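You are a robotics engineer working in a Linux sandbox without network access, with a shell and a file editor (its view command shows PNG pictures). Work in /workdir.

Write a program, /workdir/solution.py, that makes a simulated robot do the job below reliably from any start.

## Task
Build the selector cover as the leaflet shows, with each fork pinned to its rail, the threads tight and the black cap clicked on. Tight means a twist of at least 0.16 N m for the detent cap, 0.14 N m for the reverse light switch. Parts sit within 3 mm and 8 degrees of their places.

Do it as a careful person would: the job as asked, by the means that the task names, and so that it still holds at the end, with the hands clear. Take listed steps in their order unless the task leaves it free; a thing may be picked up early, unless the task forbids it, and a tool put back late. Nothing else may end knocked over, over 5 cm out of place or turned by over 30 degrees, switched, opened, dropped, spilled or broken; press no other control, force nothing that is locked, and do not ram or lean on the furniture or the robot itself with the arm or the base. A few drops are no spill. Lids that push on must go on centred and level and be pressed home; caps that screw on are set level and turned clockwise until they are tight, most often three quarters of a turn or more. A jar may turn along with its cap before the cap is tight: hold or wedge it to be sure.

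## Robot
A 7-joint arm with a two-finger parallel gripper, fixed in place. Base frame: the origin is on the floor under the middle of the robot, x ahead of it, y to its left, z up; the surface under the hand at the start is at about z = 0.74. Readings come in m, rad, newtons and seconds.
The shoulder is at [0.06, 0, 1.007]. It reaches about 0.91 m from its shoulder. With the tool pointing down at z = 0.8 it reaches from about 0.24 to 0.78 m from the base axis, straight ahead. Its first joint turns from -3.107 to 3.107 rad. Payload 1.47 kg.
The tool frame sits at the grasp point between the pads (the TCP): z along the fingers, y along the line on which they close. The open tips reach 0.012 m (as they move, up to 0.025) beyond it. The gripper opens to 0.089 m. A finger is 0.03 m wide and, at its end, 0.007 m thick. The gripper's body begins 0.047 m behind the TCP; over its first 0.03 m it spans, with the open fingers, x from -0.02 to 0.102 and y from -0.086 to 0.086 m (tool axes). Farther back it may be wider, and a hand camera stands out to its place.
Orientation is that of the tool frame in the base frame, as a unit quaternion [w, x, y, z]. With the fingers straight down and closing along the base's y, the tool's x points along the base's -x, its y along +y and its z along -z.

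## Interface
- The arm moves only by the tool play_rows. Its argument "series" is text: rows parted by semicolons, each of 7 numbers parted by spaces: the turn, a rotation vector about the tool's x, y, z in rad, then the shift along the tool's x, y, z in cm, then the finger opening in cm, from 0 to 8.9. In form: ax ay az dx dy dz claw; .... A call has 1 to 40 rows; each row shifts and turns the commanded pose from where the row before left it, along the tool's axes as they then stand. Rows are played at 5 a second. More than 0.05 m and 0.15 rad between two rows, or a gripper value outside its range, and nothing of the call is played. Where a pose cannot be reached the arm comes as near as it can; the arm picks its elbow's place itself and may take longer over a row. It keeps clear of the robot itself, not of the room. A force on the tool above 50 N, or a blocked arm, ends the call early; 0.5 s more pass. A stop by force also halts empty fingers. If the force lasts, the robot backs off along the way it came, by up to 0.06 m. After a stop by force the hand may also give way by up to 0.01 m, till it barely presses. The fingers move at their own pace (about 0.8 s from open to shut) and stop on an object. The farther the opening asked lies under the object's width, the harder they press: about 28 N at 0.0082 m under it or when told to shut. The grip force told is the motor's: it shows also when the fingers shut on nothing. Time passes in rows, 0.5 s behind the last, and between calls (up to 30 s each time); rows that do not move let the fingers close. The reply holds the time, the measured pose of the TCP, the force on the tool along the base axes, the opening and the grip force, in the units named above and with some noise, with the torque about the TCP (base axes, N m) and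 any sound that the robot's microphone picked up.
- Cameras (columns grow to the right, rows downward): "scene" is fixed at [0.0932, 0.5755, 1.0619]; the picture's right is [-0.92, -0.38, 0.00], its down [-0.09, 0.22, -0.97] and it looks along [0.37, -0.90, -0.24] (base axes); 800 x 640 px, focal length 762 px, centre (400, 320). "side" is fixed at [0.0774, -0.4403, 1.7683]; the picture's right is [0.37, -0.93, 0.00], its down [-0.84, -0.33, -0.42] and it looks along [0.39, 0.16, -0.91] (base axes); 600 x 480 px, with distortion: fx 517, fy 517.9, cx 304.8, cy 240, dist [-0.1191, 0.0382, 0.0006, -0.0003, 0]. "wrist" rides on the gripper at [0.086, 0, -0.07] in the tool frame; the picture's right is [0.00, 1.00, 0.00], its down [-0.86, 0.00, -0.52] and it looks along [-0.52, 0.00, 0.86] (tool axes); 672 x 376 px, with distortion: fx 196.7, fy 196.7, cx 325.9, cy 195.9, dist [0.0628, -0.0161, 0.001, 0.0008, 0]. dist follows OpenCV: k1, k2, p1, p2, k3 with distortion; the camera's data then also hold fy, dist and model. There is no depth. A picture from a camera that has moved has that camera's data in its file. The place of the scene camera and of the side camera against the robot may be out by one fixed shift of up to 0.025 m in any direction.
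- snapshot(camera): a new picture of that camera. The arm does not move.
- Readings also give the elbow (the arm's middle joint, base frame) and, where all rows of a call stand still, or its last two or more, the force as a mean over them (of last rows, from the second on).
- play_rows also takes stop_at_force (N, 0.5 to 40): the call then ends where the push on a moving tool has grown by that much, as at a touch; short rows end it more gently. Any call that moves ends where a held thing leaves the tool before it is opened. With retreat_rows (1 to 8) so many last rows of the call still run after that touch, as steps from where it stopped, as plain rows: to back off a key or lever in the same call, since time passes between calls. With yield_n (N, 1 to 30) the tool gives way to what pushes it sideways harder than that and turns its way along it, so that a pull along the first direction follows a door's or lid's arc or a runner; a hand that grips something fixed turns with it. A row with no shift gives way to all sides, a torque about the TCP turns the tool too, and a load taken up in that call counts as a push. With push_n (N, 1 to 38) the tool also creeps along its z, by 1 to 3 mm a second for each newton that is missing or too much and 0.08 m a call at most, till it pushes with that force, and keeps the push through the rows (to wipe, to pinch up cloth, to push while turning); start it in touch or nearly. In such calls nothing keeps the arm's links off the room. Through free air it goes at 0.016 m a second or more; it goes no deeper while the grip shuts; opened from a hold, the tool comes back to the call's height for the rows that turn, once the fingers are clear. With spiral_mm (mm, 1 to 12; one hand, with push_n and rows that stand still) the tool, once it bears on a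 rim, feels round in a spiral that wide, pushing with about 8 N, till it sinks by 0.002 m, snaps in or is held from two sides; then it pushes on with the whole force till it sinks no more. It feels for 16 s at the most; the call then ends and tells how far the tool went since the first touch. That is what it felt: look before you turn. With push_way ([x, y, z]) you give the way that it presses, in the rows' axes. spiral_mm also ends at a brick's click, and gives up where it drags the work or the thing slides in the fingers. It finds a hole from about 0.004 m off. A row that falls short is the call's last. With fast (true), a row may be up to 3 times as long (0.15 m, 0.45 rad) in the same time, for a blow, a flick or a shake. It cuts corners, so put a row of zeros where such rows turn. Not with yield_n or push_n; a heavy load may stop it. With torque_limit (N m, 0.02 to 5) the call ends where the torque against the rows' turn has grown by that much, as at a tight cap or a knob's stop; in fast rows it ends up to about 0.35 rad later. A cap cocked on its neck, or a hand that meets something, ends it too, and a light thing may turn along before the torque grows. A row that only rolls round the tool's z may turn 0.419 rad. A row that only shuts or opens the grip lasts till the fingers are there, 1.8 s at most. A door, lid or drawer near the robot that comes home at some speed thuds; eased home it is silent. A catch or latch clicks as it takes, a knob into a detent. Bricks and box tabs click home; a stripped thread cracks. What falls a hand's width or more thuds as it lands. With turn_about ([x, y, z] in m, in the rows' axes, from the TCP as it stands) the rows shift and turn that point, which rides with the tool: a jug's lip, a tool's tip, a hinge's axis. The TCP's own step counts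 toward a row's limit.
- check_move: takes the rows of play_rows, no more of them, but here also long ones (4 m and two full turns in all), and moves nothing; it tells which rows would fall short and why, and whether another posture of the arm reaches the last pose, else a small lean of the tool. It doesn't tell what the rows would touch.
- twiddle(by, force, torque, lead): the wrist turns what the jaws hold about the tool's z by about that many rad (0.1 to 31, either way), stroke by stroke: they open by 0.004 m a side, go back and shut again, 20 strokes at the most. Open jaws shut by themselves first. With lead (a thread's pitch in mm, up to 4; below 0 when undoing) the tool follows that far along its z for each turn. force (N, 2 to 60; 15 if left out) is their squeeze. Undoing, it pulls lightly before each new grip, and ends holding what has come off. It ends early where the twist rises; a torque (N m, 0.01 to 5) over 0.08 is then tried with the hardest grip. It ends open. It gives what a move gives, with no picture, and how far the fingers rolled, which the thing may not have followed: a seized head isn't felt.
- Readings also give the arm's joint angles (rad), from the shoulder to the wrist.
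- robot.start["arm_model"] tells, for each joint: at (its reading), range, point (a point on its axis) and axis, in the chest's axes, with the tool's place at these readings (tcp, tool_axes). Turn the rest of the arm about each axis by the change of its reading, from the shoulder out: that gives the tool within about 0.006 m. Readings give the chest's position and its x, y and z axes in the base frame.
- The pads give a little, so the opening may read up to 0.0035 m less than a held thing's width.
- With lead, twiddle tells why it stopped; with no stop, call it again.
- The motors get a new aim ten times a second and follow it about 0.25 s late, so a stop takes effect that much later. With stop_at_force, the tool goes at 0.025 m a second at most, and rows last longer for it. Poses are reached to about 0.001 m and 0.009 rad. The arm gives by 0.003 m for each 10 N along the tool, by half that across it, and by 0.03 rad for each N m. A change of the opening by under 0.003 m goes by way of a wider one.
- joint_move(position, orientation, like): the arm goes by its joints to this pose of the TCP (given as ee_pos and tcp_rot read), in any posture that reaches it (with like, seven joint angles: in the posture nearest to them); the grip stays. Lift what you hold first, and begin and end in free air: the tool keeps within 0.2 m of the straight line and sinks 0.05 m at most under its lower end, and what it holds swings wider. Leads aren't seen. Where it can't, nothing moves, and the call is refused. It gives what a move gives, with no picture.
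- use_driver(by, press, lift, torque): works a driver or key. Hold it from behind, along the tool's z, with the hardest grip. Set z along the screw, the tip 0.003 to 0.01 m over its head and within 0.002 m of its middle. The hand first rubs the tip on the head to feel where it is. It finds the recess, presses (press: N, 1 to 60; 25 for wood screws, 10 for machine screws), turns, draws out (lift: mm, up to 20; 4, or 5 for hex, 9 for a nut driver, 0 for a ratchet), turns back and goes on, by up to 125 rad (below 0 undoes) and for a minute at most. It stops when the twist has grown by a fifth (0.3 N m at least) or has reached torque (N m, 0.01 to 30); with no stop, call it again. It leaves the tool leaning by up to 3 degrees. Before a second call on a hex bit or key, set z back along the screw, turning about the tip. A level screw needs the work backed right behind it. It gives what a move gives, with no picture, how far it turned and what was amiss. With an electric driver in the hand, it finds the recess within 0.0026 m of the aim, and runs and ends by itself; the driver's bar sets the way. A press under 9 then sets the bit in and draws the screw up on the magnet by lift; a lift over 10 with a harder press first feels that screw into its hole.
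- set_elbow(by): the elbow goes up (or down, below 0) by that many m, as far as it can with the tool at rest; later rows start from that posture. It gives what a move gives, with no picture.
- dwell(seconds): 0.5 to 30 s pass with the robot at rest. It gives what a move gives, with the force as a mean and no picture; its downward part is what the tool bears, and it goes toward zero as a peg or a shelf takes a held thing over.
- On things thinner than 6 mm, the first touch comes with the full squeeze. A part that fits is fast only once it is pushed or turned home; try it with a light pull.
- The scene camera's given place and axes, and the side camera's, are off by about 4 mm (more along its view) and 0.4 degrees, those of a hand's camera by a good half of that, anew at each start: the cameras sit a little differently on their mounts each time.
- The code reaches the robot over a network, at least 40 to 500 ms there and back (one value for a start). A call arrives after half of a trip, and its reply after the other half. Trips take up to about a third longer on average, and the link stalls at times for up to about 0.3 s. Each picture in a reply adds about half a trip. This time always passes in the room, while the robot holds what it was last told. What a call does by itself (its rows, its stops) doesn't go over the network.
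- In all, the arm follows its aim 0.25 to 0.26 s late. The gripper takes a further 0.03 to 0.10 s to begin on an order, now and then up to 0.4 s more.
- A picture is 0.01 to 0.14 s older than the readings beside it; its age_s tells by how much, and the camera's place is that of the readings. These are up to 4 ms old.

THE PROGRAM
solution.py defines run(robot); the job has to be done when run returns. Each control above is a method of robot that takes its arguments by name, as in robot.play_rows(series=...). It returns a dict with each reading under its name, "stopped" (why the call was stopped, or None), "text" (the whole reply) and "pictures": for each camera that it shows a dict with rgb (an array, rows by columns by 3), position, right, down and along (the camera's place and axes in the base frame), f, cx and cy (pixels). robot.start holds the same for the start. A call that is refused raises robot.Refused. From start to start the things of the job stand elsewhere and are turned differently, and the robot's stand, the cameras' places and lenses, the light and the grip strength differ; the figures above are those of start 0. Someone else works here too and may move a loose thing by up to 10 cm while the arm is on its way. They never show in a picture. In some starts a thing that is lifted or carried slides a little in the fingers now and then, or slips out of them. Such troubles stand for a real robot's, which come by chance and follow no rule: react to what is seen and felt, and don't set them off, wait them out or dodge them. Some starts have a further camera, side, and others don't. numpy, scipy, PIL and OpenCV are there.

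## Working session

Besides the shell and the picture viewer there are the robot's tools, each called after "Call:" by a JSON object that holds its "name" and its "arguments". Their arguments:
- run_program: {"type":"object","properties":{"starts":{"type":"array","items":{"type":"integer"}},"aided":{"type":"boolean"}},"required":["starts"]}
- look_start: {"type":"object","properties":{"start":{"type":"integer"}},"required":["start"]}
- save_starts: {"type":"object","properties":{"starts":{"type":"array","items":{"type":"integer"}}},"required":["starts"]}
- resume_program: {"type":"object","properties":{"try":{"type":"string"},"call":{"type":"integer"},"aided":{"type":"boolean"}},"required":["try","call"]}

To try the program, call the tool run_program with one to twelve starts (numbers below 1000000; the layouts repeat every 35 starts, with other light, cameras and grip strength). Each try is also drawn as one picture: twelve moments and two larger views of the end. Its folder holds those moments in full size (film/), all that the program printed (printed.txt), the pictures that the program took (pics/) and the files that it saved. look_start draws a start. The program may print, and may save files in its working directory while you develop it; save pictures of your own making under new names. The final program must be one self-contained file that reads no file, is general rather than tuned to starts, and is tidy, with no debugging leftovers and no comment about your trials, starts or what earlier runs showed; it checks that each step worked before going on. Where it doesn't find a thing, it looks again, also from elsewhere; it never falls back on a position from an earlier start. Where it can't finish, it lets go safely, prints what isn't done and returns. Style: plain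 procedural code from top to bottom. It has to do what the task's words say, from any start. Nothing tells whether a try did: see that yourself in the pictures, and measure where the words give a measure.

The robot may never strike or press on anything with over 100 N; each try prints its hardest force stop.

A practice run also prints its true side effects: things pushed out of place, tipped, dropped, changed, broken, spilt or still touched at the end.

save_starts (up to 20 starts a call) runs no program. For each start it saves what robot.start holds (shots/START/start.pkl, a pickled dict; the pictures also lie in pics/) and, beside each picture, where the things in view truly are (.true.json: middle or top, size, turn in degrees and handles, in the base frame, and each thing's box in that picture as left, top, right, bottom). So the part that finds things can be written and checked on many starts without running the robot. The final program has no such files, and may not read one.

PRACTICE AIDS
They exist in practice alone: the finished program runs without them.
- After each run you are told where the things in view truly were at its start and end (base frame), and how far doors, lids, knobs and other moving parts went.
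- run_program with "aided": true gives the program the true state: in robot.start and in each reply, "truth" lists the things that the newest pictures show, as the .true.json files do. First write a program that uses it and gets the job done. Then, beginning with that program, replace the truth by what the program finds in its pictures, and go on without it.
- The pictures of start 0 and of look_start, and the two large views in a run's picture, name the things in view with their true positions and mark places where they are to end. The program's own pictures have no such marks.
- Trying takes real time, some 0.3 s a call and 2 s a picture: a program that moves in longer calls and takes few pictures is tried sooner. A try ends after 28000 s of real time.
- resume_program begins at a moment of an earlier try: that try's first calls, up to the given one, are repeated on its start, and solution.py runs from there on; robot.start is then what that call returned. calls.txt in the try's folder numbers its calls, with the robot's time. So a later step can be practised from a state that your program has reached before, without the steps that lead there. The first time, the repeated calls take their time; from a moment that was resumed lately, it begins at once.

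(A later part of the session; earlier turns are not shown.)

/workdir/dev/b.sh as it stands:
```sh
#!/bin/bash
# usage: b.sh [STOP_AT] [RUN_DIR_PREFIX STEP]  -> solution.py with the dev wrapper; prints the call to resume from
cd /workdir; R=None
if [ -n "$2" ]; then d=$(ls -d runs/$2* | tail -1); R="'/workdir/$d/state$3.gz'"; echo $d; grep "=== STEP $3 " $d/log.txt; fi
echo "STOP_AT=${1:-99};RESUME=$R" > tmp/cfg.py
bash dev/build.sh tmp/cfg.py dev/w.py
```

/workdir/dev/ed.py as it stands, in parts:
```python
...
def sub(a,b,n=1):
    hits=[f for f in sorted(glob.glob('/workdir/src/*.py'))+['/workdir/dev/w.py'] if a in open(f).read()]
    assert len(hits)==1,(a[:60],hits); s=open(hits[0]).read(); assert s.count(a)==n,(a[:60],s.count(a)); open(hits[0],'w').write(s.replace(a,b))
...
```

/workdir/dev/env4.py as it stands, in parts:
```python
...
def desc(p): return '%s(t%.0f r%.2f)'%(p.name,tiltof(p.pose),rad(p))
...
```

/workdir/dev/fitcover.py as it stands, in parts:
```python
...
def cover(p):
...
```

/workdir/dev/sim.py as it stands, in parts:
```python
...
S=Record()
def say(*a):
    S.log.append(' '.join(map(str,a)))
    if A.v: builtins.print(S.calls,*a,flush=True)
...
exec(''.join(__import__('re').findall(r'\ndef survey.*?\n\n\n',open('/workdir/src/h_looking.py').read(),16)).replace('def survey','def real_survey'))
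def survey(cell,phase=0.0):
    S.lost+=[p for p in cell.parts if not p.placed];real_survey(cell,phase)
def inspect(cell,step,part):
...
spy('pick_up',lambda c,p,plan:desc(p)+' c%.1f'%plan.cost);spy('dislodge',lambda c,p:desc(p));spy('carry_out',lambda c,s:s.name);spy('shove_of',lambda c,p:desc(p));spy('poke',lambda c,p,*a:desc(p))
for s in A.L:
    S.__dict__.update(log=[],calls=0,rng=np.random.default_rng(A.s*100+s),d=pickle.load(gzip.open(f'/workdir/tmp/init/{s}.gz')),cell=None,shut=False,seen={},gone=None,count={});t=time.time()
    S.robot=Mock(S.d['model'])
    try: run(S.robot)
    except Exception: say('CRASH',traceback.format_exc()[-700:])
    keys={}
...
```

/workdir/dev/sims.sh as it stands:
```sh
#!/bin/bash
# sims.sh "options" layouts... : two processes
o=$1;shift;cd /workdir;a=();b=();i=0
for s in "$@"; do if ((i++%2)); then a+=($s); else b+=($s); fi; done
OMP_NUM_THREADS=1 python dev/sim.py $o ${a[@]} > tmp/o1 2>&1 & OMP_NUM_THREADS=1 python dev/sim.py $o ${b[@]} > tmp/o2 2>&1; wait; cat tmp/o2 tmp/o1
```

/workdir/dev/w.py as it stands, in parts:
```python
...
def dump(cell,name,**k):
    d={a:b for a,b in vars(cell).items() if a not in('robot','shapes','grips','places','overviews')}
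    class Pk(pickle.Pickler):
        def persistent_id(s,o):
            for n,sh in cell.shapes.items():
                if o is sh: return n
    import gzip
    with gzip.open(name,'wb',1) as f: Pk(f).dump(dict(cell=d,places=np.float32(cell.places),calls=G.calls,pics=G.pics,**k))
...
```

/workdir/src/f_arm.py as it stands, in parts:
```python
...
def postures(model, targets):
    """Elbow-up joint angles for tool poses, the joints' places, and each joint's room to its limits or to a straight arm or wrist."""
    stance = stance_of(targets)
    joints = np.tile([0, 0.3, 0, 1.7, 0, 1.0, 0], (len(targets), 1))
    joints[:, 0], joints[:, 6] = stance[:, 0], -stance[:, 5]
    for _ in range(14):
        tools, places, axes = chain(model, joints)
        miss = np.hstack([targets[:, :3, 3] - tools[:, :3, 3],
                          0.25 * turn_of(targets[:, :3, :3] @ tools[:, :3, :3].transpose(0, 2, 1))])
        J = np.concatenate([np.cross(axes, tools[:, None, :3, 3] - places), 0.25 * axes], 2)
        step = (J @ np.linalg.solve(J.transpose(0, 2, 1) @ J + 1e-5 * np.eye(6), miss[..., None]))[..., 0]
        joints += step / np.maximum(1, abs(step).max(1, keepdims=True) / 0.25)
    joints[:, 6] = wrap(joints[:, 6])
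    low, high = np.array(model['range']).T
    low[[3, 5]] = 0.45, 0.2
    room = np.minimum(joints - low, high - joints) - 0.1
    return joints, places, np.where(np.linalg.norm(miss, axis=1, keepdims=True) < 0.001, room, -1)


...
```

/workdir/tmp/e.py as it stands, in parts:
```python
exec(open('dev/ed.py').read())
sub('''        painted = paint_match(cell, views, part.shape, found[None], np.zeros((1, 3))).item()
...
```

```bash
cd /workdir && grep -h -B4 -A2 -m1 NOROUTE runs/031_start69/log.txt | cut -c1-220; grep -h -B4 -A2 -m1 NOROUTE runs/031_start64/log.txt | cut -c1-220; echo; grep -h "out of reach" runs/0{27,28,29,30,31}_start*/log.txt | cut -c1-160 | head -30; ls runs/031_start69; head -c 1500 runs/031_start69/calls.txt
```

```text
0 0 1  find_fixtures 0
7 8 1   NOROUTE [-0.16  0.33  1.09  0.   -0.   -2.98] [-0.16  0.44  1.09 -0.   -0.55 -0.  ]
11 13 3   NOROUTE [-0.16  0.33  1.09  0.   -0.   -2.98] [ 0.74  0.44  1.09 -0.   -0.55 -0.  ]
15 17 3   NOROUTE [-0.16  0.33  1.09  0.   -0.   -2.98] [ 0.19  0.44  1.09 -0.   -0.55 -0.  ]
270 422 47  home_rail -> False
274 427 47  inspect -> [ -0.28 -44.58  -0.62] r[  0.83 -45.79  -0.8 ]
274 427 47  home_rail step:rail <rail [477. 248. 779.] tilt 46 m0.63> [508. 280. 780.] tilt 0
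283 446 48  home_rail -> False
288 450 48   NOROUTE [ 0.54  0.51  0.83  0.25  0.07 -2.88] [ 0.72  0.52  0.83  0.   -0.   -2.78]
294 455 48   NOROUTE [ 0.54  0.51  0.83  0.25  0.07 -2.87] [ 0.42  0.54  0.83  0.   -0.   -2.48]
295 455 48   cover moved [0.08 0.55 0.  ] r[-0.    0.    0.05]

11 23 4   STOP out of reach F [0.3, 0.1, -0.8] left 61.4
35 74 17   STOP out of reach F [-0.6, 0.5, 0.4] left 42.9
39 77 17   STOP out of reach F [-0.7, -0.7, -0.1] left 95.9
458 747 132    STOP out of reach F [-0.4, 0.1, 0.6] left 94.7
462 751 132    STOP out of reach F [1.8, -0.3, -0.2] left 149.0
526 850 160    STOP out of reach F [0.0, 0.2, 0.4] left 10.2
530 853 160    STOP out of reach F [1.3, 0.5, 0.6] left 191.1
534 856 160    STOP out of reach F [-0.5, 0.5, -0.3] left 113.4
596 959 192    STOP out of reach F [0.1, -0.2, -0.2] left 84.6
600 962 192    STOP out of reach F [0.3, 0.1, -0.9] left 151.3
683 1086 223    STOP out of reach F [0.1, 0.0, 0.2] left 10.3
687 1090 223    STOP out of reach F [-0.4, 0.2, -0.1] left 201.6
691 1092 223    STOP out of reach F [-0.5, -0.5, -0.4] left 81.0
753 1194 253    STOP out of reach F [0.7, -0.4, -0.5] left 85.5
757 1197 253    STOP out of reach F [0.0, 0.6, -0.4] left 152.4
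821 1299 283    STOP out of reach F [-1.1, -0.3, -1.0] left 10.0
825 1302 283    STOP out of reach F [0.0, -0.5, 0.1] left 192.1
829 1305 283    STOP out of reach F [1.1, 0.4, 0.6] left 104.8
891 1410 314    STOP out of reach F [0.1, 0.8, -0.3] left 86.1
895 1413 314    STOP out of reach F [-0.5, 0.2, -0.1] left 152.4
997 1568 356    STOP out of reach F [0.1, -0.8, 0.6] left 22.7
1001 1572 356    STOP out of reach F [-0.8, -0.3, -0.4] left 195.8
1005 1575 356    STOP out of reach F [0.4, 0.0, 0.7] left 75.9
1081 1699 390    STOP out of reach F [-0.4, -0.6, 0.6] left 95.3
1085 1703 390    STOP out of reach F [-1.0, 0.3, -0.4] left 142.8
1149 1805 419    STOP out of reach F [-0.5, -0.7, 0.3] left 23.0
1153 1810 419    STOP out of reach F [-0.1, -0.4, 0.0] left 189.3
1157 1812 419    STOP out of reach F [-0.9, 0.3, -0.2] left 102.8
1219 1918 454    STOP out of reach F [0.0, -0.6, 0.1] left 83.5
1223 1922 454    STOP out of reach F [-0.3, 0.3, -0.1] left 151.7
calls.txt
film
film.png
held.pkl
log.txt
looks.pkl
pics
printed.txt
solution.py
state0.gz
survey0.pkl
1 1.9 s play_rows
2 3.1 s joint_move
3 4.2 s joint_move
4 5.5 s joint_move
5 6.6 s joint_move
6 7.5 s joint_move
7 8.4 s joint_move
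8 8.8 s snapshot
9 11.5 s joint_move
10 12.4 s joint_move
11 13.3 s joint_move
12 13.6 s snapshot
13 14.7 s joint_move
14 15.6 s joint_move
15 16.6 s joint_move
16 16.8 s snapshot
17 17.9 s joint_move
18 18.8 s joint_move
19 19.7 s joint_move
20 20.0 s snapshot
21 21.0 s joint_move
22 22.0 s joint_move
23 23.0 s joint_move
24 23.3 s snapshot
25 30.2 s joint_move
26 31.1 s joint_move
27 32.0 s joint_move
28 32.3 s snapshot
29 33.4 s joint_move
30 34.3 s joint_move
31 35.2 s joint_move
32 35.5 s snapshot
33 36.5 s joint_move
34 37.4 s joint_move
35 38.4 s joint_move
36 38.7 s snapshot
37 39.7 s joint_move
38 40.6 s joint_move
39 41.6 s joint_move
40 41.9 s snapshot
41 42.9 s joint_move
42 43.9 s joint_move
43 44.8 s joint_move
44 45.1 s snapshot
45 52.4 s joint_move
46 53.3 s joint_move
47 54.2 s joint_move
48 54.5 s snapshot
49 55.6 s joint_move
50 56.5 s joint_move
51 57.5 s joint_move
52 57.8 s snapshot
53 58.8 s joint_move
54 59.7 s joint_move
55 60.8 s joint_move
56 61.1 s snapshot
57 62.1 s joint_move
58 63.1 s joint_move
59 64.1 s joint_move
60 64.3 s snapshot
61 65.4 s joint_move
62 66.3 s joint_move
63 67.2 s joint_move
64 67.5 s snapshot
65 68.6 s joint_move
66 69.5 s joint_move
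67 70.4 s joint_move
68 70.8 s snapshot
69 71.8 s joint_move
70 72.8 s joint_move
71 73.7 s joint_move
72 74.0 s snapshot
73 75.0 s joint_move
74 76.0 s joint_mov
```

```bash
cd /workdir
python - <<'E'
exec(open('dev/ed.py').read())
sub("""    low[[3, 5]] = 0.45, 0.2
""","""    low[3], low[4], high[4] = 0.45, -1.7, 1.7
""")
sub("each joint's room to its limits or to a straight arm or wrist.","each joint's room to its limits, a straight arm or a flipped wrist.")
E
sed -i 's/^def survey(cell,phase=0.0):$/def survey(cell,phase=0.0):\n    S.count["survey"]=-S.calls/; s/real_survey(cell,phase)$/real_survey(cell,phase);S.count["survey"]+=S.calls/; s/if k in(.pick_up.,/if k in("survey","pick_up",/' dev/sim.py; grep -n survey dev/sim.py; time bash dev/sims.sh "-s 1 -p 0.15 -m 3" 7 8 9 12 13 14 15 18 22 25 27 28 | cut -c1-170
```

```text
75:_survey=globals()['survey']
76:exec(''.join(__import__('re').findall(r'\ndef survey.*?\n\n\n',open('/workdir/src/h_looking.py').read(),16)).replace('def survey','def real_survey'))
77:def survey(cell,phase=0.0):
78:    S.count["survey"]=-S.calls
79:    S.lost+=[p for p in cell.parts if not p.placed];real_survey(cell,phase);S.count["survey"]+=S.calls
130:    builtins.print(s,'FAIL' if any('Stopped' in l or 'CRASH' in l for l in S.log) else 'ok','calls',S.calls,'t %.0f'%(time.time()-t),{k:v for k,v in S.count.items() if k in("survey","pick_up",'dislodge','shove_of')},*['\n     %s x%d'%(v[0][:(900 if 'CRASH' in k else 150)],len(v)) for k,v in keys.items()],flush=True)
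7 FAIL calls 410 t 234 {'survey': 26, 'pick_up': 1, 'dislodge': 45, 'shove_of': 45} 
     Stopped: the small fork could not be fitted. Not done: small fork, rail, rail, pin, pin, interlock, plunger, plunger, spring, spring, cap, cap, switch x1
9 FAIL calls 117 t 20 {'survey': 23, 'pick_up': 1, 'dislodge': 14, 'shove_of': 14} 
     SLIP big fork(t72 r0.55) x1 
     big fork: the big fork slipped out of the fingers x1 
     big fork: there is no way to grip the big fork x14 
     Stopped: the big fork could not be fitted. Not done: big fork, small fork, rail, rail, pin, pin, interlock, plunger, plunger, spring, spring, cap, cap x1
13 FAIL calls 327 t 46 {'survey': 25, 'pick_up': 12, 'dislodge': 17, 'shove_of': 15} 
     HIT rail ['carry_out', 'bring', 'g', 'pick_up'] x1 
     SLIP rail(t179 r0.67) x1 
     rail: the rail slipped out of the fingers x1 
     SLIP pin(t90 r0.60) x1 
     pin: the pin slipped out of the fingers x1 
     pin: there is no way to grip the pin x14 
     Stopped: the pin could not be fitted. Not done: pin, interlock, plunger, plunger, spring, spring, cap, cap, switch, breather. x1
15 FAIL calls 135 t 84 {'survey': 26, 'pick_up': 1, 'dislodge': 16, 'shove_of': 16} 
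     SLIP big fork(t129 r0.45) x1 
     big fork: the big fork slipped out of the fingers x1 
     big fork: there is no way to grip the big fork x14 
     Stopped: the big fork could not be fitted. Not done: big fork, small fork, rail, rail, pin, pin, interlock, plunger, plunger, spring, spring, cap, cap x1
22 FAIL calls 419 t 120 {'survey': 27, 'pick_up': 2, 'dislodge': 44, 'shove_of': 44} 
     SLIP small fork(t134 r0.64) x1 
     small fork: the small fork slipped out of the fingers x1 
     Stopped: the small fork could not be fitted. Not done: small fork, rail, rail, pin, pin, interlock, plunger, plunger, spring, spring, cap, cap, switch x1
27 ok calls 595 t 64 {'survey': 26, 'pick_up': 20} 
     SLIP plunger(t90 r0.28) x1 
     plunger: the plunger slipped out of the fingers x1 
     NOROUTE [ 0.64  0.51  0.83  0.35 -0.41 -2.44] [ 1.14  0.59  0.87 -0.08 -1.04 -0.08] ['lower_in', 'line_up'] x1 
     cap: there is no clear way for the arm x1
8 ok calls 589 t 71 {'survey': 27, 'pick_up': 20, 'dislodge': 1} 
     SLIP interlock(t90 r0.43) x1 
     interlock: the interlock slipped out of the fingers x1
12 ok calls 628 t 78 {'survey': 20, 'pick_up': 23} 
     SLIP big fork(t90 r0.51) x1 
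     big fork: the big fork slipped out of the fingers x1 
     SLIP pin(t90 r0.52) x1 
     pin: the pin slipped out of the fingers x2 
     SLIP pin(t90 r0.62) x1
14 ok calls 686 t 96 {'survey': 26, 'pick_up': 27, 'dislodge': 1} 
     OOR [ 1.28  0.4   0.79 -0.06 -0.47  3.03] [ 1.28  0.15 -0.16  2.49 -2.21 -0.04 -0.96] ['pick_up', 'take', 'reach'] x2 
     big fork: the hand met something on its way down x2 
     SLIP big fork(t90 r0.41) x1 
     big fork: the big fork slipped out of the fingers x1 
     SLIP pin(t90 r0.54) x1 
     pin: the pin slipped out of the fingers x1 
     NOROUTE [ 0.75  0.48  0.82  0.   -0.   -0.16] [ 0.59  0.53  0.82 -0.19 -1.03 -0.18] ['pick_up', 'take'] x1 
     breather: there is no clear way for the arm x1 
     SLIP breather(t0 r0.45) x1 
     breather: the breather slipped out of the fingers x1
18 ok calls 575 t 48 {'survey': 25, 'pick_up': 19, 'dislodge': 1} 
     SLIP pin(t90 r0.50) x1 
     pin: the pin slipped out of the fingers x2 
     SLIP pin(t78 r0.43) x1
25 FAIL calls 262 t 29 {'survey': 20, 'pick_up': 7, 'dislodge': 15, 'shove_of': 14} 
     SLIP pin(t90 r0.61) x1 
     pin: the pin slipped out of the fingers x1 
     pin: there is no way to grip the pin x14 
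     Stopped: the pin could not be fitted. Not done: pin, interlock, plunger, plunger, spring, spring, cap, cap, switch, breather. x1
28 FAIL calls 523 t 60 {'survey': 22, 'pick_up': 17, 'dislodge': 14, 'shove_of': 14} 
     SLIP small fork(t90 r0.56) x1 
     small fork: the small fork slipped out of the fingers x1 
     SLIP switch(t90 r0.62) x1 
     switch: the switch slipped out of the fingers x1 
     switch: there is no way to grip the switch x14 
     Stopped: the switch could not be fitted. Not done: switch, breather. x1
real	9m29.312s
user	15m24.589s
sys	0m21.914s
```

```bash
cd /workdir && mkdir -p tmp/stuck && python - <<'E'
s=open('dev/sim.py').read()
s=s.replace("for s in A.L:\n","""class Stuck(Exception): pass
_so=shove_of
def shove_of(cell,part):
    S.shoves=getattr(S,'shoves',0)+1
    def save():
        pickle.dump(dict(layout=S.layout,cover=cell.cover.pose,parts=[(p.name,p.pose,p.placed) for p in cell.parts+S.lost],k=[p is part for p in cell.parts].index(True),aim=cell.aim),open('/workdir/tmp/stuck/%d_%d.pkl'%(S.layout,A.s),'wb'))
    if S.shoves==1 or S.shoves>5: 
        if S.shoves>5: say('Stopped STUCK',desc(part));raise Stuck
        save()
    return _so(cell,part)
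for s in A.L:
    S.layout,S.shoves=s,0
""")
s=s.replace("    except Exception: say('CRASH'","    except Stuck: pass\n    except Exception: say('CRASH'")
open('dev/sim.py','w').write(s)
E
bash dev/b.sh; (OMP_NUM_THREADS=1 nohup nice -n 19 python dev/sim.py -s 1 -p 0.15 -m 3 7 9 13 15 22 25 28 29 30 31 32 33 34 0 1 2 3 4 5 6 > tmp/mock1.txt 2>&1 &) ; sleep 20; cat tmp/mock1.txt
```

```text
built 2311 lines
```

Call:
{"name": "run_program", "arguments": {"starts": [134,137,138,139,165,115,70,71,75,77,78,79], "aided": true}}

```text
start 134: the program ran to its end; ended at 581 s after 403 calls; force stops 0; side effects: none; picture: runs/037_start134/film.png
truly, at the start (base frame, m): selector cover middle [0.526, 0.349, 0.771], turned -44.0 degrees; big shift fork middle [0.419, 0.174, 0.771], turned 19.0 degrees; selector rail middle [0.128, 0.53, 0.755], turned 8.0 degrees; fork pin middle [0.253, 0.326, 0.756], turned -166.0 degrees; detent plunger middle [0.34, 0.567, 0.759], turned -165.0 degrees; detent spring middle [0.302, 0.318, 0.745], turned -136.0 degrees; small shift fork middle [0.575, -0.019, 0.768], turned -143.0 degrees; selector rail middle [0.731, 0.031, 0.763], turned -45.0 degrees; fork pin middle [0.752, 0.177, 0.757], turned 27.0 degrees; detent plunger middle [0.624, 0.008, 0.769], turned 102.0 degrees; detent spring middle [0.723, 0.07, 0.758], turned 59.0 degrees; interlock plunger middle [0.494, 0.203, 0.747], turned 98.0 degrees; detent cap middle [0.371, 0.473, 0.769], turned -160.0 degrees; detent cap middle [0.737, 0.239, 0.754], turned -56.0 degrees; reverse light switch middle [0.658, 0.124, 0.77], turned 165.0 degrees; breather cap middle [0.413, 0.272, 0.747], turned 111.0 degrees
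truly, at the end (base frame, m): selector cover middle [0.526, 0.349, 0.771], turned -44.0 degrees; big shift fork middle [0.495, 0.364, 0.799], turned -44.0 degrees; selector rail middle [0.128, 0.53, 0.755], turned 8.0 degrees; fork pin middle [0.253, 0.326, 0.756], turned -166.0 degrees; detent plunger middle [0.34, 0.567, 0.759], turned -165.0 degrees; detent spring middle [0.354, 0.282, 0.745], turned -132.0 degrees; small shift fork middle [0.543, 0.317, 0.796], turned -44.0 degrees; selector rail middle [0.415, 0.283, 0.774], turned -45.0 degrees; fork pin middle [0.752, 0.177, 0.757], turned 27.0 degrees; detent plunger middle [0.623, 0.009, 0.769], turned 102.0 degrees; detent spring middle [0.723, 0.07, 0.758], turned 59.0 degrees; interlock plunger middle [0.494, 0.203, 0.747], turned 98.0 degrees; detent cap middle [0.371, 0.473, 0.769], turned -160.0 degrees; detent cap middle [0.737, 0.239, 0.754], turned -56.0 degrees; reverse light switch middle [0.658, 0.124, 0.77], turned 165.0 degrees; breather cap middle [0.413, 0.272, 0.747], turned 111.0 degrees
Stopped: the rail could not be fitted. Not done: rail, rail, pin, pin, interlock, plunger, plunger, spring, spring, cap, cap, switch, breather.

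start 137: the program ran to its end; ended at 1823 s after 1068 calls; force stops 0; side effects: none; picture: runs/037_start137/film.png
truly, at the start (base frame, m): selector cover middle [0.607, 0.352, 0.771], turned -45.0 degrees; big shift fork middle [0.442, 0.509, 0.781], turned -152.0 degrees; selector rail middle [0.179, 0.579, 0.748], turned 103.0 degrees; fork pin middle [0.296, 0.505, 0.756], turned 12.0 degrees; detent plunger middle [0.422, 0.245, 0.759], turned -12.0 degrees; detent spring middle [0.506, 0.504, 0.748], turned 38.0 degrees; small shift fork middle [0.54, 0.255, 0.768], turned -81.0 degrees; selector rail middle [0.725, -0.055, 0.756], turned 92.0 degrees; fork pin middle [0.853, 0.154, 0.757], turned 115.0 degrees; detent plunger middle [0.82, -0.035, 0.759], turned 134.0 degrees; detent spring middle [0.817, 0.248, 0.748], turned -74.0 degrees; interlock plunger middle [0.475, 0.407, 0.747], turned 44.0 degrees; detent cap middle [0.392, 0.303, 0.759], turned -96.0 degrees; detent cap middle [0.784, 0.054, 0.769], turned -22.0 degrees; reverse light switch middle [0.726, 0.202, 0.77], turned 7.0 degrees; breather cap middle [0.523, 0.121, 0.747], turned 114.0 degrees
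truly, at the end (base frame, m): selector cover middle [0.607, 0.352, 0.771], turned -45.0 degrees; big shift fork middle [0.575, 0.368, 0.799], turned -45.0 degrees; selector rail middle [0.576, 0.369, 0.78], turned -45.0 degrees; fork pin middle [0.616, 0.313, 0.787], turned -103.0 degrees; detent plunger middle [0.666, 0.364, 0.803], turned 5.0 degrees; small shift fork middle [0.623, 0.321, 0.796], turned -45.0 degrees; selector rail middle [0.624, 0.321, 0.78], turned -45.0 degrees; fork pin middle [0.568, 0.361, 0.787], turned 121.0 degrees; detent plunger middle [0.618, 0.412, 0.803], turned -94.0 degrees; interlock plunger middle [0.569, 0.315, 0.78], turned -45.0 degrees; detent cap middle [0.666, 0.363, 0.813], turned -108.0 degrees; detent cap middle [0.618, 0.412, 0.813], turned 29.0 degrees; reverse light switch middle [0.516, 0.389, 0.78], turned -37.0 degrees; breather cap middle [0.644, 0.261, 0.775], turned 11.0 degrees; first grey parts board middle [0.349, 0.483, 0.753], turned -45.0 degrees; selector leaflet middle [0.805, 0.486, 0.873], turned -51.0 degrees

start 138: the program ran to its end; ended at 794 s after 555 calls; force stops 0; side effects: none; picture: runs/037_start138/film.png
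truly, at the start (base frame, m): selector cover middle [0.535, 0.345, 0.771], turned 121.0 degrees; big shift fork middle [0.433, 0.195, 0.771], turned -84.0 degrees; selector rail middle [0.13, 0.545, 0.754], turned 41.0 degrees; fork pin middle [0.312, 0.493, 0.756], turned 67.0 degrees; detent plunger middle [0.161, 0.337, 0.759], turned -93.0 degrees; detent spring middle [0.105, 0.376, 0.748], turned -71.0 degrees; small shift fork middle [0.415, 0.075, 0.768], turned 15.0 degrees; selector rail middle [0.631, -0.116, 0.748], turned 99.0 degrees; fork pin middle [0.549, 0.02, 0.756], turned -140.0 degrees; detent plunger middle [0.479, 0.137, 0.759], turned -51.0 degrees; detent spring middle [0.686, 0.259, 0.748], turned 50.0 degrees; interlock plunger middle [0.243, 0.496, 0.757], turned -60.0 degrees; detent cap middle [0.322, 0.565, 0.759], turned 24.0 degrees; detent cap middle [0.492, 0.066, 0.769], turned -40.0 degrees; reverse light switch middle [0.4, 0.138, 0.76], turned -153.0 degrees; breather cap middle [0.686, 0.184, 0.747], turned 9.0 degrees
truly, at the end (base frame, m): selector cover middle [0.491, 0.318, 0.771], turned 121.0 degrees; big shift fork middle [0.518, 0.294, 0.799], turned 121.0 degrees; selector rail middle [0.517, 0.294, 0.78], turned 121.0 degrees; fork pin middle [0.491, 0.366, 0.798], turned -60.0 degrees; detent plunger middle [0.161, 0.337, 0.759], turned -93.0 degrees; detent spring middle [0.105, 0.376, 0.748], turned -71.0 degrees; small shift fork middle [0.482, 0.352, 0.796], turned 121.0 degrees; selector rail middle [0.482, 0.352, 0.78], turned 121.0 degrees; fork pin middle [0.527, 0.299, 0.787], turned -102.0 degrees; detent plunger middle [0.479, 0.137, 0.759], turned -51.0 degrees; detent spring middle [0.686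, 0.259, 0.748], turned 50.0 degrees; interlock plunger middle [0.241, 0.497, 0.757], turned -60.0 degrees; detent cap middle [0.322, 0.565, 0.759], turned 24.0 degrees; detent cap middle [0.492, 0.067, 0.769], turned -40.0 degrees; reverse light switch middle [0.4, 0.138, 0.76], turned -153.0 degrees; breather cap middle [0.686, 0.184, 0.747], turned 9.0 degrees
CAP no sight

start 139: the program ran to its end; ended at 1748 s after 1166 calls; force stops 0; side effects: none; picture: runs/037_start139/film.png
truly, at the start (base frame, m): selector cover middle [0.528, -0.18, 0.771], turned -90.0 degrees; big shift fork middle [0.343, 0.11, 0.781], turned 145.0 degrees; selector rail middle [0.499, 0.134, 0.762], turned 166.0 degrees; fork pin middle [0.333, -0.232, 0.757], turned 102.0 degrees; detent plunger middle [0.628, -0.118, 0.759], turned -67.0 degrees; detent spring middle [0.308, 0.047, 0.745], turned 92.0 degrees; small shift fork middle [0.403, -0.313, 0.768], turned -175.0 degrees; selector rail middle [0.492, -0.526, 0.757], turned -89.0 degrees; fork pin middle [0.372, -0.269, 0.757], turned -116.0 degrees; detent plunger middle [0.5, -0.319, 0.759], turned 49.0 degrees; detent spring middle [0.502, -0.348, 0.758], turned 165.0 degrees; interlock plunger middle [0.358, 0.232, 0.747], turned 42.0 degrees; detent cap middle [0.602, 0.12, 0.759], turned -96.0 degrees; detent cap middle [0.38, -0.622, 0.754], turned 176.0 degrees; reverse light switch middle [0.275, -0.163, 0.76], turned 23.0 degrees; breather cap middle [0.42, -0.199, 0.747], turned 43.0 degrees
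truly, at the end (base frame, m): selector cover middle [0.528, -0.18, 0.771], turned -90.0 degrees; big shift fork middle [0.518, -0.146, 0.799], turned -90.0 degrees; selector rail middle [0.519, -0.214, 0.78], turned -90.0 degrees; fork pin middle [0.508, -0.214, 0.787], turned -107.0 degrees; small shift fork middle [0.518, -0.214, 0.796], turned -90.0 degrees; selector rail middle [0.519, -0.146, 0.78], turned -90.0 degrees; fork pin middle [0.508, -0.146, 0.787], turned -20.0 degrees; interlock plunger middle [0.475, -0.179, 0.78], turned 90.0 degrees; detent cap middle [0.578, -0.146, 0.813], turned -103.0 degrees; detent cap middle [0.578, -0.214, 0.813], turned 44.0 degrees; reverse light switch middle [0.49, -0.09, 0.78], turned -84.0 degrees; breather cap middle [0.49, -0.27, 0.774], turned 14.0 degrees; second grey parts board middle [0.438, -0.455, 0.753], turned -90.0 degrees; selector leaflet middle [0.805, -0.232, 0.873], turned -99.0 degrees

start 165: the program ran to its end; ended at 1812 s after 1167 calls; force stops 0; side effects: none; picture: runs/037_start165/film.png
truly, at the start (base frame, m): selector cover middle [0.591, 0.347, 0.771], turned -136.0 degrees; big shift fork middle [0.497, 0.171, 0.771], turned 31.0 degrees; selector rail middle [0.249, 0.568, 0.754], turned 70.0 degrees; fork pin middle [0.429, 0.576, 0.757], turned 106.0 degrees; detent plunger middle [0.46, 0.42, 0.769], turned -76.0 degrees; detent spring middle [0.403, 0.455, 0.758], turned -91.0 degrees; small shift fork middle [0.68, 0.254, 0.768], turned 119.0 degrees; selector rail middle [0.812, -0.028, 0.754], turned -95.0 degrees; fork pin middle [0.707, -0.058, 0.757], turned -129.0 degrees; detent plunger middle [0.617, 0.204, 0.759], turned -2.0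 degrees; detent spring middle [0.879, 0.144, 0.748], turned 76.0 degrees; interlock plunger middle [0.337, 0.354, 0.757], turned 72.0 degrees; detent cap middle [0.376, 0.636, 0.759], turned -91.0 degrees; detent cap middle [0.761, 0.274, 0.759], turned -15.0 degrees; reverse light switch middle [0.672, -0.012, 0.76], turned 123.0 degrees; breather cap middle [0.52, 0.106, 0.747], turned -2.0 degrees
truly, at the end (base frame, m): selector cover middle [0.59, 0.347, 0.771], turned -136.0 degrees; big shift fork middle [0.606, 0.379, 0.799], turned -136.0 degrees; selector rail middle [0.559, 0.33, 0.78], turned -136.0 degrees; fork pin middle [0.6, 0.386, 0.787], turned 22.0 degrees; detent plunger middle [0.601, 0.288, 0.803], turned 140.0 degrees; detent spring middle [0.649, 0.335, 0.82], turned 104.0 degrees; small shift fork middle [0.558, 0.332, 0.796], turned -136.0 degrees; selector rail middle [0.608, 0.378, 0.78], turned -136.0 degrees; fork pin middle [0.551, 0.339, 0.787], turned 125.0 degrees; detent plunger middle [0.649, 0.335, 0.803], turned 90.0 degrees; detent spring middle [0.6, 0.289, 0.82], turned 31.0 degrees; interlock plunger middle [0.554, 0.386, 0.78], turned -136.0 degrees; detent cap middle [0.649, 0.335, 0.813], turned -154.0 degrees; detent cap middle [0.6, 0.288, 0.813], turned -124.0 degrees; reverse light switch middle [0.628, 0.437, 0.78], turned 35.0 degrees; breather cap middle [0.499, 0.312, 0.774], turned -111.0 degrees

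start 115: the program ran to its end; ended at 1861 s after 1295 calls; force stops 0; side effects: none; picture: runs/037_start115/film.png
truly, at the start (base frame, m): selector cover middle [0.392, 0.461, 0.771], turned -45.0 degrees; big shift fork middle [0.255, 0.59, 0.781], turned -60.0 degrees; selector rail middle [0.023, 0.681, 0.756], turned 134.0 degrees; fork pin middle [0.308, 0.339, 0.757], turned 143.0 degrees; detent plunger middle [0.232, 0.731, 0.759], turned -70.0 degrees; detent spring middle [0.142, 0.596, 0.758], turned -94.0 degrees; small shift fork middle [0.602, 0.159, 0.778], turned 89.0 degrees; selector rail middle [0.393, 0.174, 0.748], turned 132.0 degrees; fork pin middle [0.289, 0.418, 0.757], turned 17.0 degrees; detent plunger middle [0.342, 0.375, 0.759], turned 135.0 degrees; detent spring middle [0.643, 0.094, 0.748], turned -44.0 degrees; interlock plunger middle [0.211, 0.441, 0.747], turned 64.0 degrees; detent cap middle [0.114, 0.752, 0.769], turned -5.0 degrees; detent cap middle [0.518, 0.035, 0.754], turned 169.0 degrees; reverse light switch middle [0.4, 0.295, 0.76], turned -78.0 degrees; breather cap middle [0.578, 0.419, 0.747], turned 122.0 degrees
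truly, at the end (base frame, m): selector cover middle [0.392, 0.461, 0.771], turned -45.0 degrees; big shift fork middle [0.361, 0.477, 0.799], turned -46.0 degrees; selector rail middle [0.362, 0.478, 0.78], turned -45.0 degrees; fork pin middle [0.354, 0.47, 0.787], turned 96.0 degrees; detent plunger middle [0.232, 0.731, 0.759], turned -70.0 degrees; detent spring middle [0.142, 0.596, 0.758], turned -94.0 degrees; small shift fork middle [0.408, 0.429, 0.796], turned -45.0 degrees; selector rail middle [0.409, 0.429, 0.78], turned -45.0 degrees; fork pin middle [0.406, 0.423, 0.802], turned -135.0 degrees; detent plunger middle [0.498, 0.241, 0.769], turned 43.0 degrees; detent spring middle [0.643, 0.094, 0.748], turned -44.0 degrees; interlock plunger middle [0.211, 0.441, 0.747], turned 64.0 degrees; detent cap middle [0.114, 0.752, 0.769], turned -5.0 degrees; detent cap middle [0.518, 0.035, 0.754], turned 169.0 degrees; reverse light switch middle [0.4, 0.295, 0.76], turned -78.0 degrees; breather cap middle [0.578, 0.419, 0.747], turned 122.0 degrees
CAP no sight

start 70: the program ran to its end; ended at 1727 s after 1100 calls; force stops 0; side effects: none; picture: runs/037_start70/film.png
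truly, at the start (base frame, m): selector cover middle [0.524, -0.335, 0.771], turned -94.0 degrees; big shift fork middle [0.374, 0.118, 0.771], turned 179.0 degrees; selector rail middle [0.392, -0.044, 0.758], turned -177.0 degrees; fork pin middle [0.276, 0.034, 0.747], turned -2.0 degrees; detent plunger middle [0.417, -0.405, 0.759], turned -94.0 degrees; detent spring middle [0.361, 0.08, 0.745], turned -180.0 degrees; small shift fork middle [0.397, -0.458, 0.768], turned 12.0 degrees; selector rail middle [0.477, -0.623, 0.758], turned 32.0 degrees; fork pin middle [0.361, -0.389, 0.757], turned -102.0 degrees; detent plunger middle [0.598, -0.59, 0.759], turned -85.0 degrees; detent spring middle [0.271, -0.334, 0.748], turned 165.0 degrees; interlock plunger middle [0.589, -0.046, 0.747], turned 62.0 degrees; detent cap middle [0.291, -0.217, 0.759], turned -177.0 degrees; detent cap middle [0.5, -0.497, 0.769], turned -38.0 degrees; reverse light switch middle [0.292, -0.395, 0.76], turned 119.0 degrees; breather cap middle [0.38, -0.35, 0.747], turned 86.0 degrees
truly, at the end (base frame, m): selector cover middle [0.524, -0.335, 0.771], turned -94.0 degrees; big shift fork middle [0.515, -0.3, 0.799], turned -95.0 degrees; selector rail middle [0.517, -0.301, 0.78], turned -94.0 degrees; fork pin middle [0.501, -0.368, 0.787], turned -90.0 degrees; detent plunger middle [0.576, -0.305, 0.803], turned -6.0 degrees; detent spring middle [0.571, -0.372, 0.82], turned -22.0 degrees; small shift fork middle [0.51, -0.368, 0.796], turned -94.0 degrees; selector rail middle [0.511, -0.368, 0.78], turned -94.0 degrees; fork pin middle [0.505, -0.299, 0.787], turned 24.0 degrees; detent plunger middle [0.571, -0.373, 0.803], turned 3.0 degrees; interlock plunger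 middle [0.471, -0.331, 0.78], turned -94.0 degrees; detent cap middle [0.571, -0.373, 0.813], turned 93.0 degrees; detent cap middle [0.576, -0.305, 0.813], turned -28.0 degrees; reverse light switch middle [0.493, -0.242, 0.78], turned -52.0 degrees; breather cap middle [0.479, -0.422, 0.774], turned -9.0 degrees; second grey parts board middle [0.438, -0.605, 0.753], turned -90.0 degrees

start 71: the program ran to its end; ended at 1374 s after 918 calls; force stops 0; side effects: none; picture: runs/037_start71/film.png
truly, at the start (base frame, m): selector cover middle [0.517, 0.172, 0.771], turned 54.0 degrees; big shift fork middle [0.453, 0.385, 0.781], turned 123.0 degrees; selector rail middle [0.355, 0.527, 0.754], turned 122.0 degrees; fork pin middle [0.343, 0.097, 0.757], turned -63.0 degrees; detent plunger middle [0.186, 0.306, 0.759], turned -151.0 degrees; detent spring middle [0.339, 0.397, 0.758], turned -124.0 degrees; small shift fork middle [0.643, 0.296, 0.768], turned 41.0 degrees; selector rail middle [0.716, -0.106, 0.757], turned -115.0 degrees; fork pin middle [0.859, 0.039, 0.757], turned -54.0 degrees; detent plunger middle [0.583, 0.05, 0.759], turned -131.0 degrees; detent spring middle [0.637, -0.134, 0.748], turned 26.0 degrees; interlock plunger middle [0.225, 0.253, 0.747], turned 108.0 degrees; detent cap middle [0.158, 0.433, 0.759], turned -150.0 degrees; detent cap middle [0.504, -0.015, 0.759], turned -55.0 degrees; reverse light switch middle [0.803, 0.141, 0.76], turned -114.0 degrees; breather cap middle [0.832, 0.085, 0.747], turned 103.0 degrees
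truly, at the end (base frame, m): selector cover middle [0.517, 0.172, 0.771], turned 54.0 degrees; big shift fork middle [0.506, 0.138, 0.799], turned 54.0 degrees; selector rail middle [0.504, 0.139, 0.78], turned 54.0 degrees; fork pin middle [0.514, 0.131, 0.787], turned 134.0 degrees; detent plunger middle [0.457, 0.174, 0.803], turned 147.0 degrees; detent spring middle [0.457, 0.174, 0.82], turned 130.0 degrees; small shift fork middle [0.545, 0.193, 0.796], turned 54.0 degrees; selector rail middle [0.545, 0.194, 0.78], turned 54.0 degrees; fork pin middle [0.553, 0.187, 0.787], turned 73.0 degrees; detent plunger middle [0.497, 0.229, 0.803], turned -153.0 degrees; detent spring middle [0.497, 0.229, 0.82], turned -154.0 degrees; interlock plunger middle [0.56, 0.141, 0.78], turned 53.0 degrees; detent cap middle [0.497, 0.229, 0.813], turned -4.0 degrees; detent cap middle [0.456, 0.175, 0.813], turned 37.0 degrees; reverse light switch middle [0.494, 0.077, 0.78], turned -48.0 degrees; breather cap middle [0.601, 0.222, 0.774], turned -173.0 degrees

start 75: the program ran to its end; ended at 1687 s after 1143 calls; force stops 0; side effects: none; picture: runs/037_start75/film.png
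truly, at the start (base frame, m): selector cover middle [0.486, 0.525, 0.771], turned -51.0 degrees; big shift fork middle [0.361, 0.435, 0.771], turned -54.0 degrees; selector rail middle [0.144, 0.551, 0.758], turned 33.0 degrees; fork pin middle [0.2, 0.701, 0.756], turned 21.0 degrees; detent plunger middle [0.078, 0.537, 0.759], turned -154.0 degrees; detent spring middle [0.135, 0.627, 0.758], turned 91.0 degrees; small shift fork middle [0.715, 0.105, 0.768], turned -73.0 degrees; selector rail middle [0.672, 0.401, 0.748], turned 78.0 degrees; fork pin middle [0.404, 0.266, 0.757], turned -180.0 degrees; detent plunger middle [0.422, 0.196, 0.759], turned -54.0 degrees; detent spring middle [0.558, 0.313, 0.758], turned 101.0 degrees; interlock plunger middle [0.308, 0.758, 0.747], turned 73.0 degrees; detent cap middle [0.112, 0.494, 0.759], turned -17.0 degrees; detent cap middle [0.64, 0.045, 0.754], turned 46.0 degrees; reverse light switch middle [0.518, 0.136, 0.76], turned -16.0 degrees; breather cap middle [0.627, 0.127, 0.757], turned -125.0 degrees
truly, at the end (base frame, m): selector cover middle [0.486, 0.525, 0.771], turned -51.0 degrees; big shift fork middle [0.457, 0.545, 0.799], turned -51.0 degrees; selector rail middle [0.5, 0.492, 0.78], turned -52.0 degrees; fork pin middle [0.492, 0.485, 0.787], turned 144.0 degrees; detent plunger middle [0.546, 0.53, 0.803], turned -57.0 degrees; small shift fork middle [0.499, 0.491, 0.796], turned -51.0 degrees; selector rail middle [0.458, 0.545, 0.78], turned -51.0 degrees; fork pin middle [0.449, 0.538, 0.787], turned -63.0 degrees; interlock plunger middle [0.444, 0.492, 0.78], turned -51.0 degrees; detent cap middle [0.546, 0.53, 0.813], turned 140.0 degrees; detent cap middle [0.504, 0.583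, 0.813], turned 89.0 degrees; reverse light switch middle [0.4, 0.572, 0.78], turned -72.0 degrees; breather cap middle [0.513, 0.431, 0.774], turned -136.0 degrees; second grey parts board middle [0.593, 0.239, 0.753], turned -45.0 degrees; selector leaflet middle [0.625, 0.75, 0.873], turned -38.0 degrees; folded work t-shirt middle [0.976, 0.207, 0.769], turned -44.0 degrees

start 77: the program ran to its end; ended at 1775 s after 1131 calls; force stops 0; side effects: none; picture: runs/037_start77/film.png
truly, at the start (base frame, m): selector cover middle [0.471, 0.4, 0.771], turned -45.0 degrees; big shift fork middle [0.307, 0.38, 0.771], turned -117.0 degrees; selector rail middle [0.215, 0.555, 0.758], turned -138.0 degrees; fork pin middle [0.363, 0.583, 0.757], turned 172.0 degrees; detent plunger middle [0.326, 0.595, 0.769], turned 123.0 degrees; detent spring middle [0.04, 0.539, 0.745], turned -44.0 degrees; small shift fork middle [0.698, 0.273, 0.768], turned 26.0 degrees; selector rail middle [0.646, 0.034, 0.755], turned -103.0 degrees; fork pin middle [0.398, 0.284, 0.757], turned -148.0 degrees; detent plunger middle [0.345, 0.204, 0.759], turned 86.0 degrees; detent spring middle [0.454, 0.256, 0.748], turned -163.0 degrees; interlock plunger middle [0.186, 0.416, 0.757], turned -139.0 degrees; detent cap middle [0.102, 0.645, 0.759], turned 162.0 degrees; detent cap middle [0.373, 0.148, 0.759], turned -77.0 degrees; reverse light switch middle [0.461, 0.072, 0.76], turned -26.0 degrees; breather cap middle [0.419, 0.117, 0.747], turned 85.0 degrees
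truly, at the end (base frame, m): selector cover middle [0.471, 0.4, 0.771], turned -45.0 degrees; big shift fork middle [0.439, 0.417, 0.799], turned -45.0 degrees; selector rail middle [0.488, 0.369, 0.78], turned -45.0 degrees; fork pin middle [0.48, 0.362, 0.787], turned -118.0 degrees; detent plunger middle [0.482, 0.46, 0.803], turned 117.0 degrees; small shift fork middle [0.487, 0.368, 0.796], turned -45.0 degrees; selector rail middle [0.44, 0.418, 0.78], turned -45.0 degrees; fork pin middle [0.432, 0.409, 0.787], turned -158.0 degrees; detent plunger middle [0.53, 0.412, 0.803], turned -59.0 degrees; interlock plunger middle [0.433, 0.363, 0.78], turned 135.0 degrees; detent cap middle [0.53, 0.412, 0.813], turned -147.0 degrees; detent cap middle [0.482, 0.46, 0.813], turned 87.0 degrees; reverse light switch middle [0.38, 0.437, 0.78], turned 32.0 degrees; breather cap middle [0.507, 0.31, 0.774], turned -93.0 degrees; second grey parts board middle [0.596, 0.165, 0.753], turned -45.0 degrees; first grey parts board middle [0.207, 0.554, 0.753], turned -45.0 degrees

start 78: the program ran to its end; ended at 1791 s after 1048 calls; force stops 0; side effects: none; picture: runs/037_start78/film.png
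truly, at the start (base frame, m): selector cover middle [0.536, 0.281, 0.771], turned -45.0 degrees; big shift fork middle [0.416, 0.334, 0.77], turned -121.0 degrees; selector rail middle [0.416, 0.515, 0.748], turned 84.0 degrees; fork pin middle [0.462, 0.431, 0.757], turned 87.0 degrees; detent plunger middle [0.203, 0.291, 0.759], turned -160.0 degrees; detent spring middle [0.279, 0.277, 0.758], turned 87.0 degrees; small shift fork middle [0.489, -0.012, 0.768], turned -145.0 degrees; selector rail middle [0.628, -0.074, 0.758], turned -145.0 degrees; fork pin middle [0.724, 0.102, 0.756], turned -149.0 degrees; detent plunger middle [0.682, 0.23, 0.759], turned 115.0 degrees; detent spring middle [0.466, 0.168, 0.748], turned -83.0 degrees; interlock plunger middle [0.173, 0.374, 0.757], turned 142.0 degrees; detent cap middle [0.387, 0.152, 0.759], turned -90.0 degrees; detent cap middle [0.45, 0.047, 0.759], turned 56.0 degrees; reverse light switch middle [0.657, 0.171, 0.77], turned 9.0 degrees; breather cap middle [0.762, -0.104, 0.747], turned -128.0 degrees
truly, at the end (base frame, m): selector cover middle [0.536, 0.281, 0.771], turned -45.0 degrees; big shift fork middle [0.504, 0.297, 0.799], turned -45.0 degrees; selector rail middle [0.553, 0.251, 0.78], turned -45.0 degrees; fork pin middle [0.497, 0.29, 0.787], turned 142.0 degrees; detent plunger middle [0.595, 0.293, 0.803], turned -56.0 degrees; small shift fork middle [0.553, 0.25, 0.796], turned -45.0 degrees; selector rail middle [0.505, 0.298, 0.78], turned -45.0 degrees; fork pin middle [0.546, 0.242, 0.787], turned -60.0 degrees; detent plunger middle [0.547, 0.341, 0.803], turned 43.0 degrees; interlock plunger middle [0.498, 0.245, 0.78], turned -45.0 degrees; detent cap middle [0.595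, 0.293, 0.813], turned 1.0 degrees; detent cap middle [0.547, 0.341, 0.813], turned 128.0 degrees; reverse light switch middle [0.446, 0.318, 0.78], turned -116.0 degrees; breather cap middle [0.573, 0.191, 0.774], turned -87.0 degrees; second grey parts board middle [0.65, 0.023, 0.753], turned -42.0 degrees; selector leaflet middle [0.755, 0.436, 0.873], turned -48.0 degrees

start 79: the program ran to its end; ended at 1631 s after 991 calls; force stops 0; side effects: none; picture: runs/037_start79/film.png
truly, at the start (base frame, m): selector cover middle [0.473, 0.216, 0.771], turned -44.0 degrees; big shift fork middle [0.527, 0.359, 0.771], turned 122.0 degrees; selector rail middle [0.152, 0.525, 0.754], turned 81.0 degrees; fork pin middle [0.317, 0.264, 0.757], turned -134.0 degrees; detent plunger middle [0.566, 0.401, 0.759], turned 138.0 degrees; detent spring middle [0.48, 0.387, 0.748], turned 1.0 degrees; small shift fork middle [0.799, 0.217, 0.768], turned 73.0 degrees; selector rail middle [0.759, -0.076, 0.755], turned -92.0 degrees; fork pin middle [0.655, -0.078, 0.757], turned -56.0 degrees; detent plunger middle [0.618, 0.154, 0.759], turned -120.0 degrees; detent spring middle [0.827, 0.078, 0.758], turned 32.0 degrees; interlock plunger middle [0.34, 0.521, 0.765], turned 4.0 degrees; detent cap middle [0.446, 0.369, 0.754], turned 58.0 degrees; detent cap middle [0.592, -0.062, 0.759], turned -152.0 degrees; reverse light switch middle [0.749, 0.271, 0.76], turned -94.0 degrees; breather cap middle [0.642, 0.192, 0.747], turned 122.0 degrees
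truly, at the end (base frame, m): selector cover middle [0.473, 0.216, 0.771], turned -43.0 degrees; big shift fork middle [0.441, 0.231, 0.799], turned -44.0 degrees; selector rail middle [0.491, 0.186, 0.78], turned -43.0 degrees; fork pin middle [0.434, 0.224, 0.787], turned -74.0 degrees; detent plunger middle [0.483, 0.276, 0.803], turned -144.0 degrees; detent spring middle [0.532, 0.228, 0.82], turned 47.0 degrees; small shift fork middle [0.49, 0.185, 0.796], turned -44.0 degrees; selector rail middle [0.442, 0.232, 0.78], turned -43.0 degrees; fork pin middle [0.483, 0.178, 0.787], turned 136.0 degrees; detent plunger middle [0.532, 0.228, 0.803], turned -49.0 degrees; detent spring middle [0.483, 0.276, 0.82], turned -71.0 degrees; interlock plunger middle [0.435, 0.178, 0.78], turned 137.0 degrees; detent cap middle [0.483, 0.275, 0.813], turned -69.0 degrees; detent cap middle [0.532, 0.229, 0.813], turned 22.0 degrees; reverse light switch middle [0.381, 0.25, 0.78], turned -170.0 degrees; breather cap middle [0.512, 0.126, 0.774], turned 67.0 degrees
```

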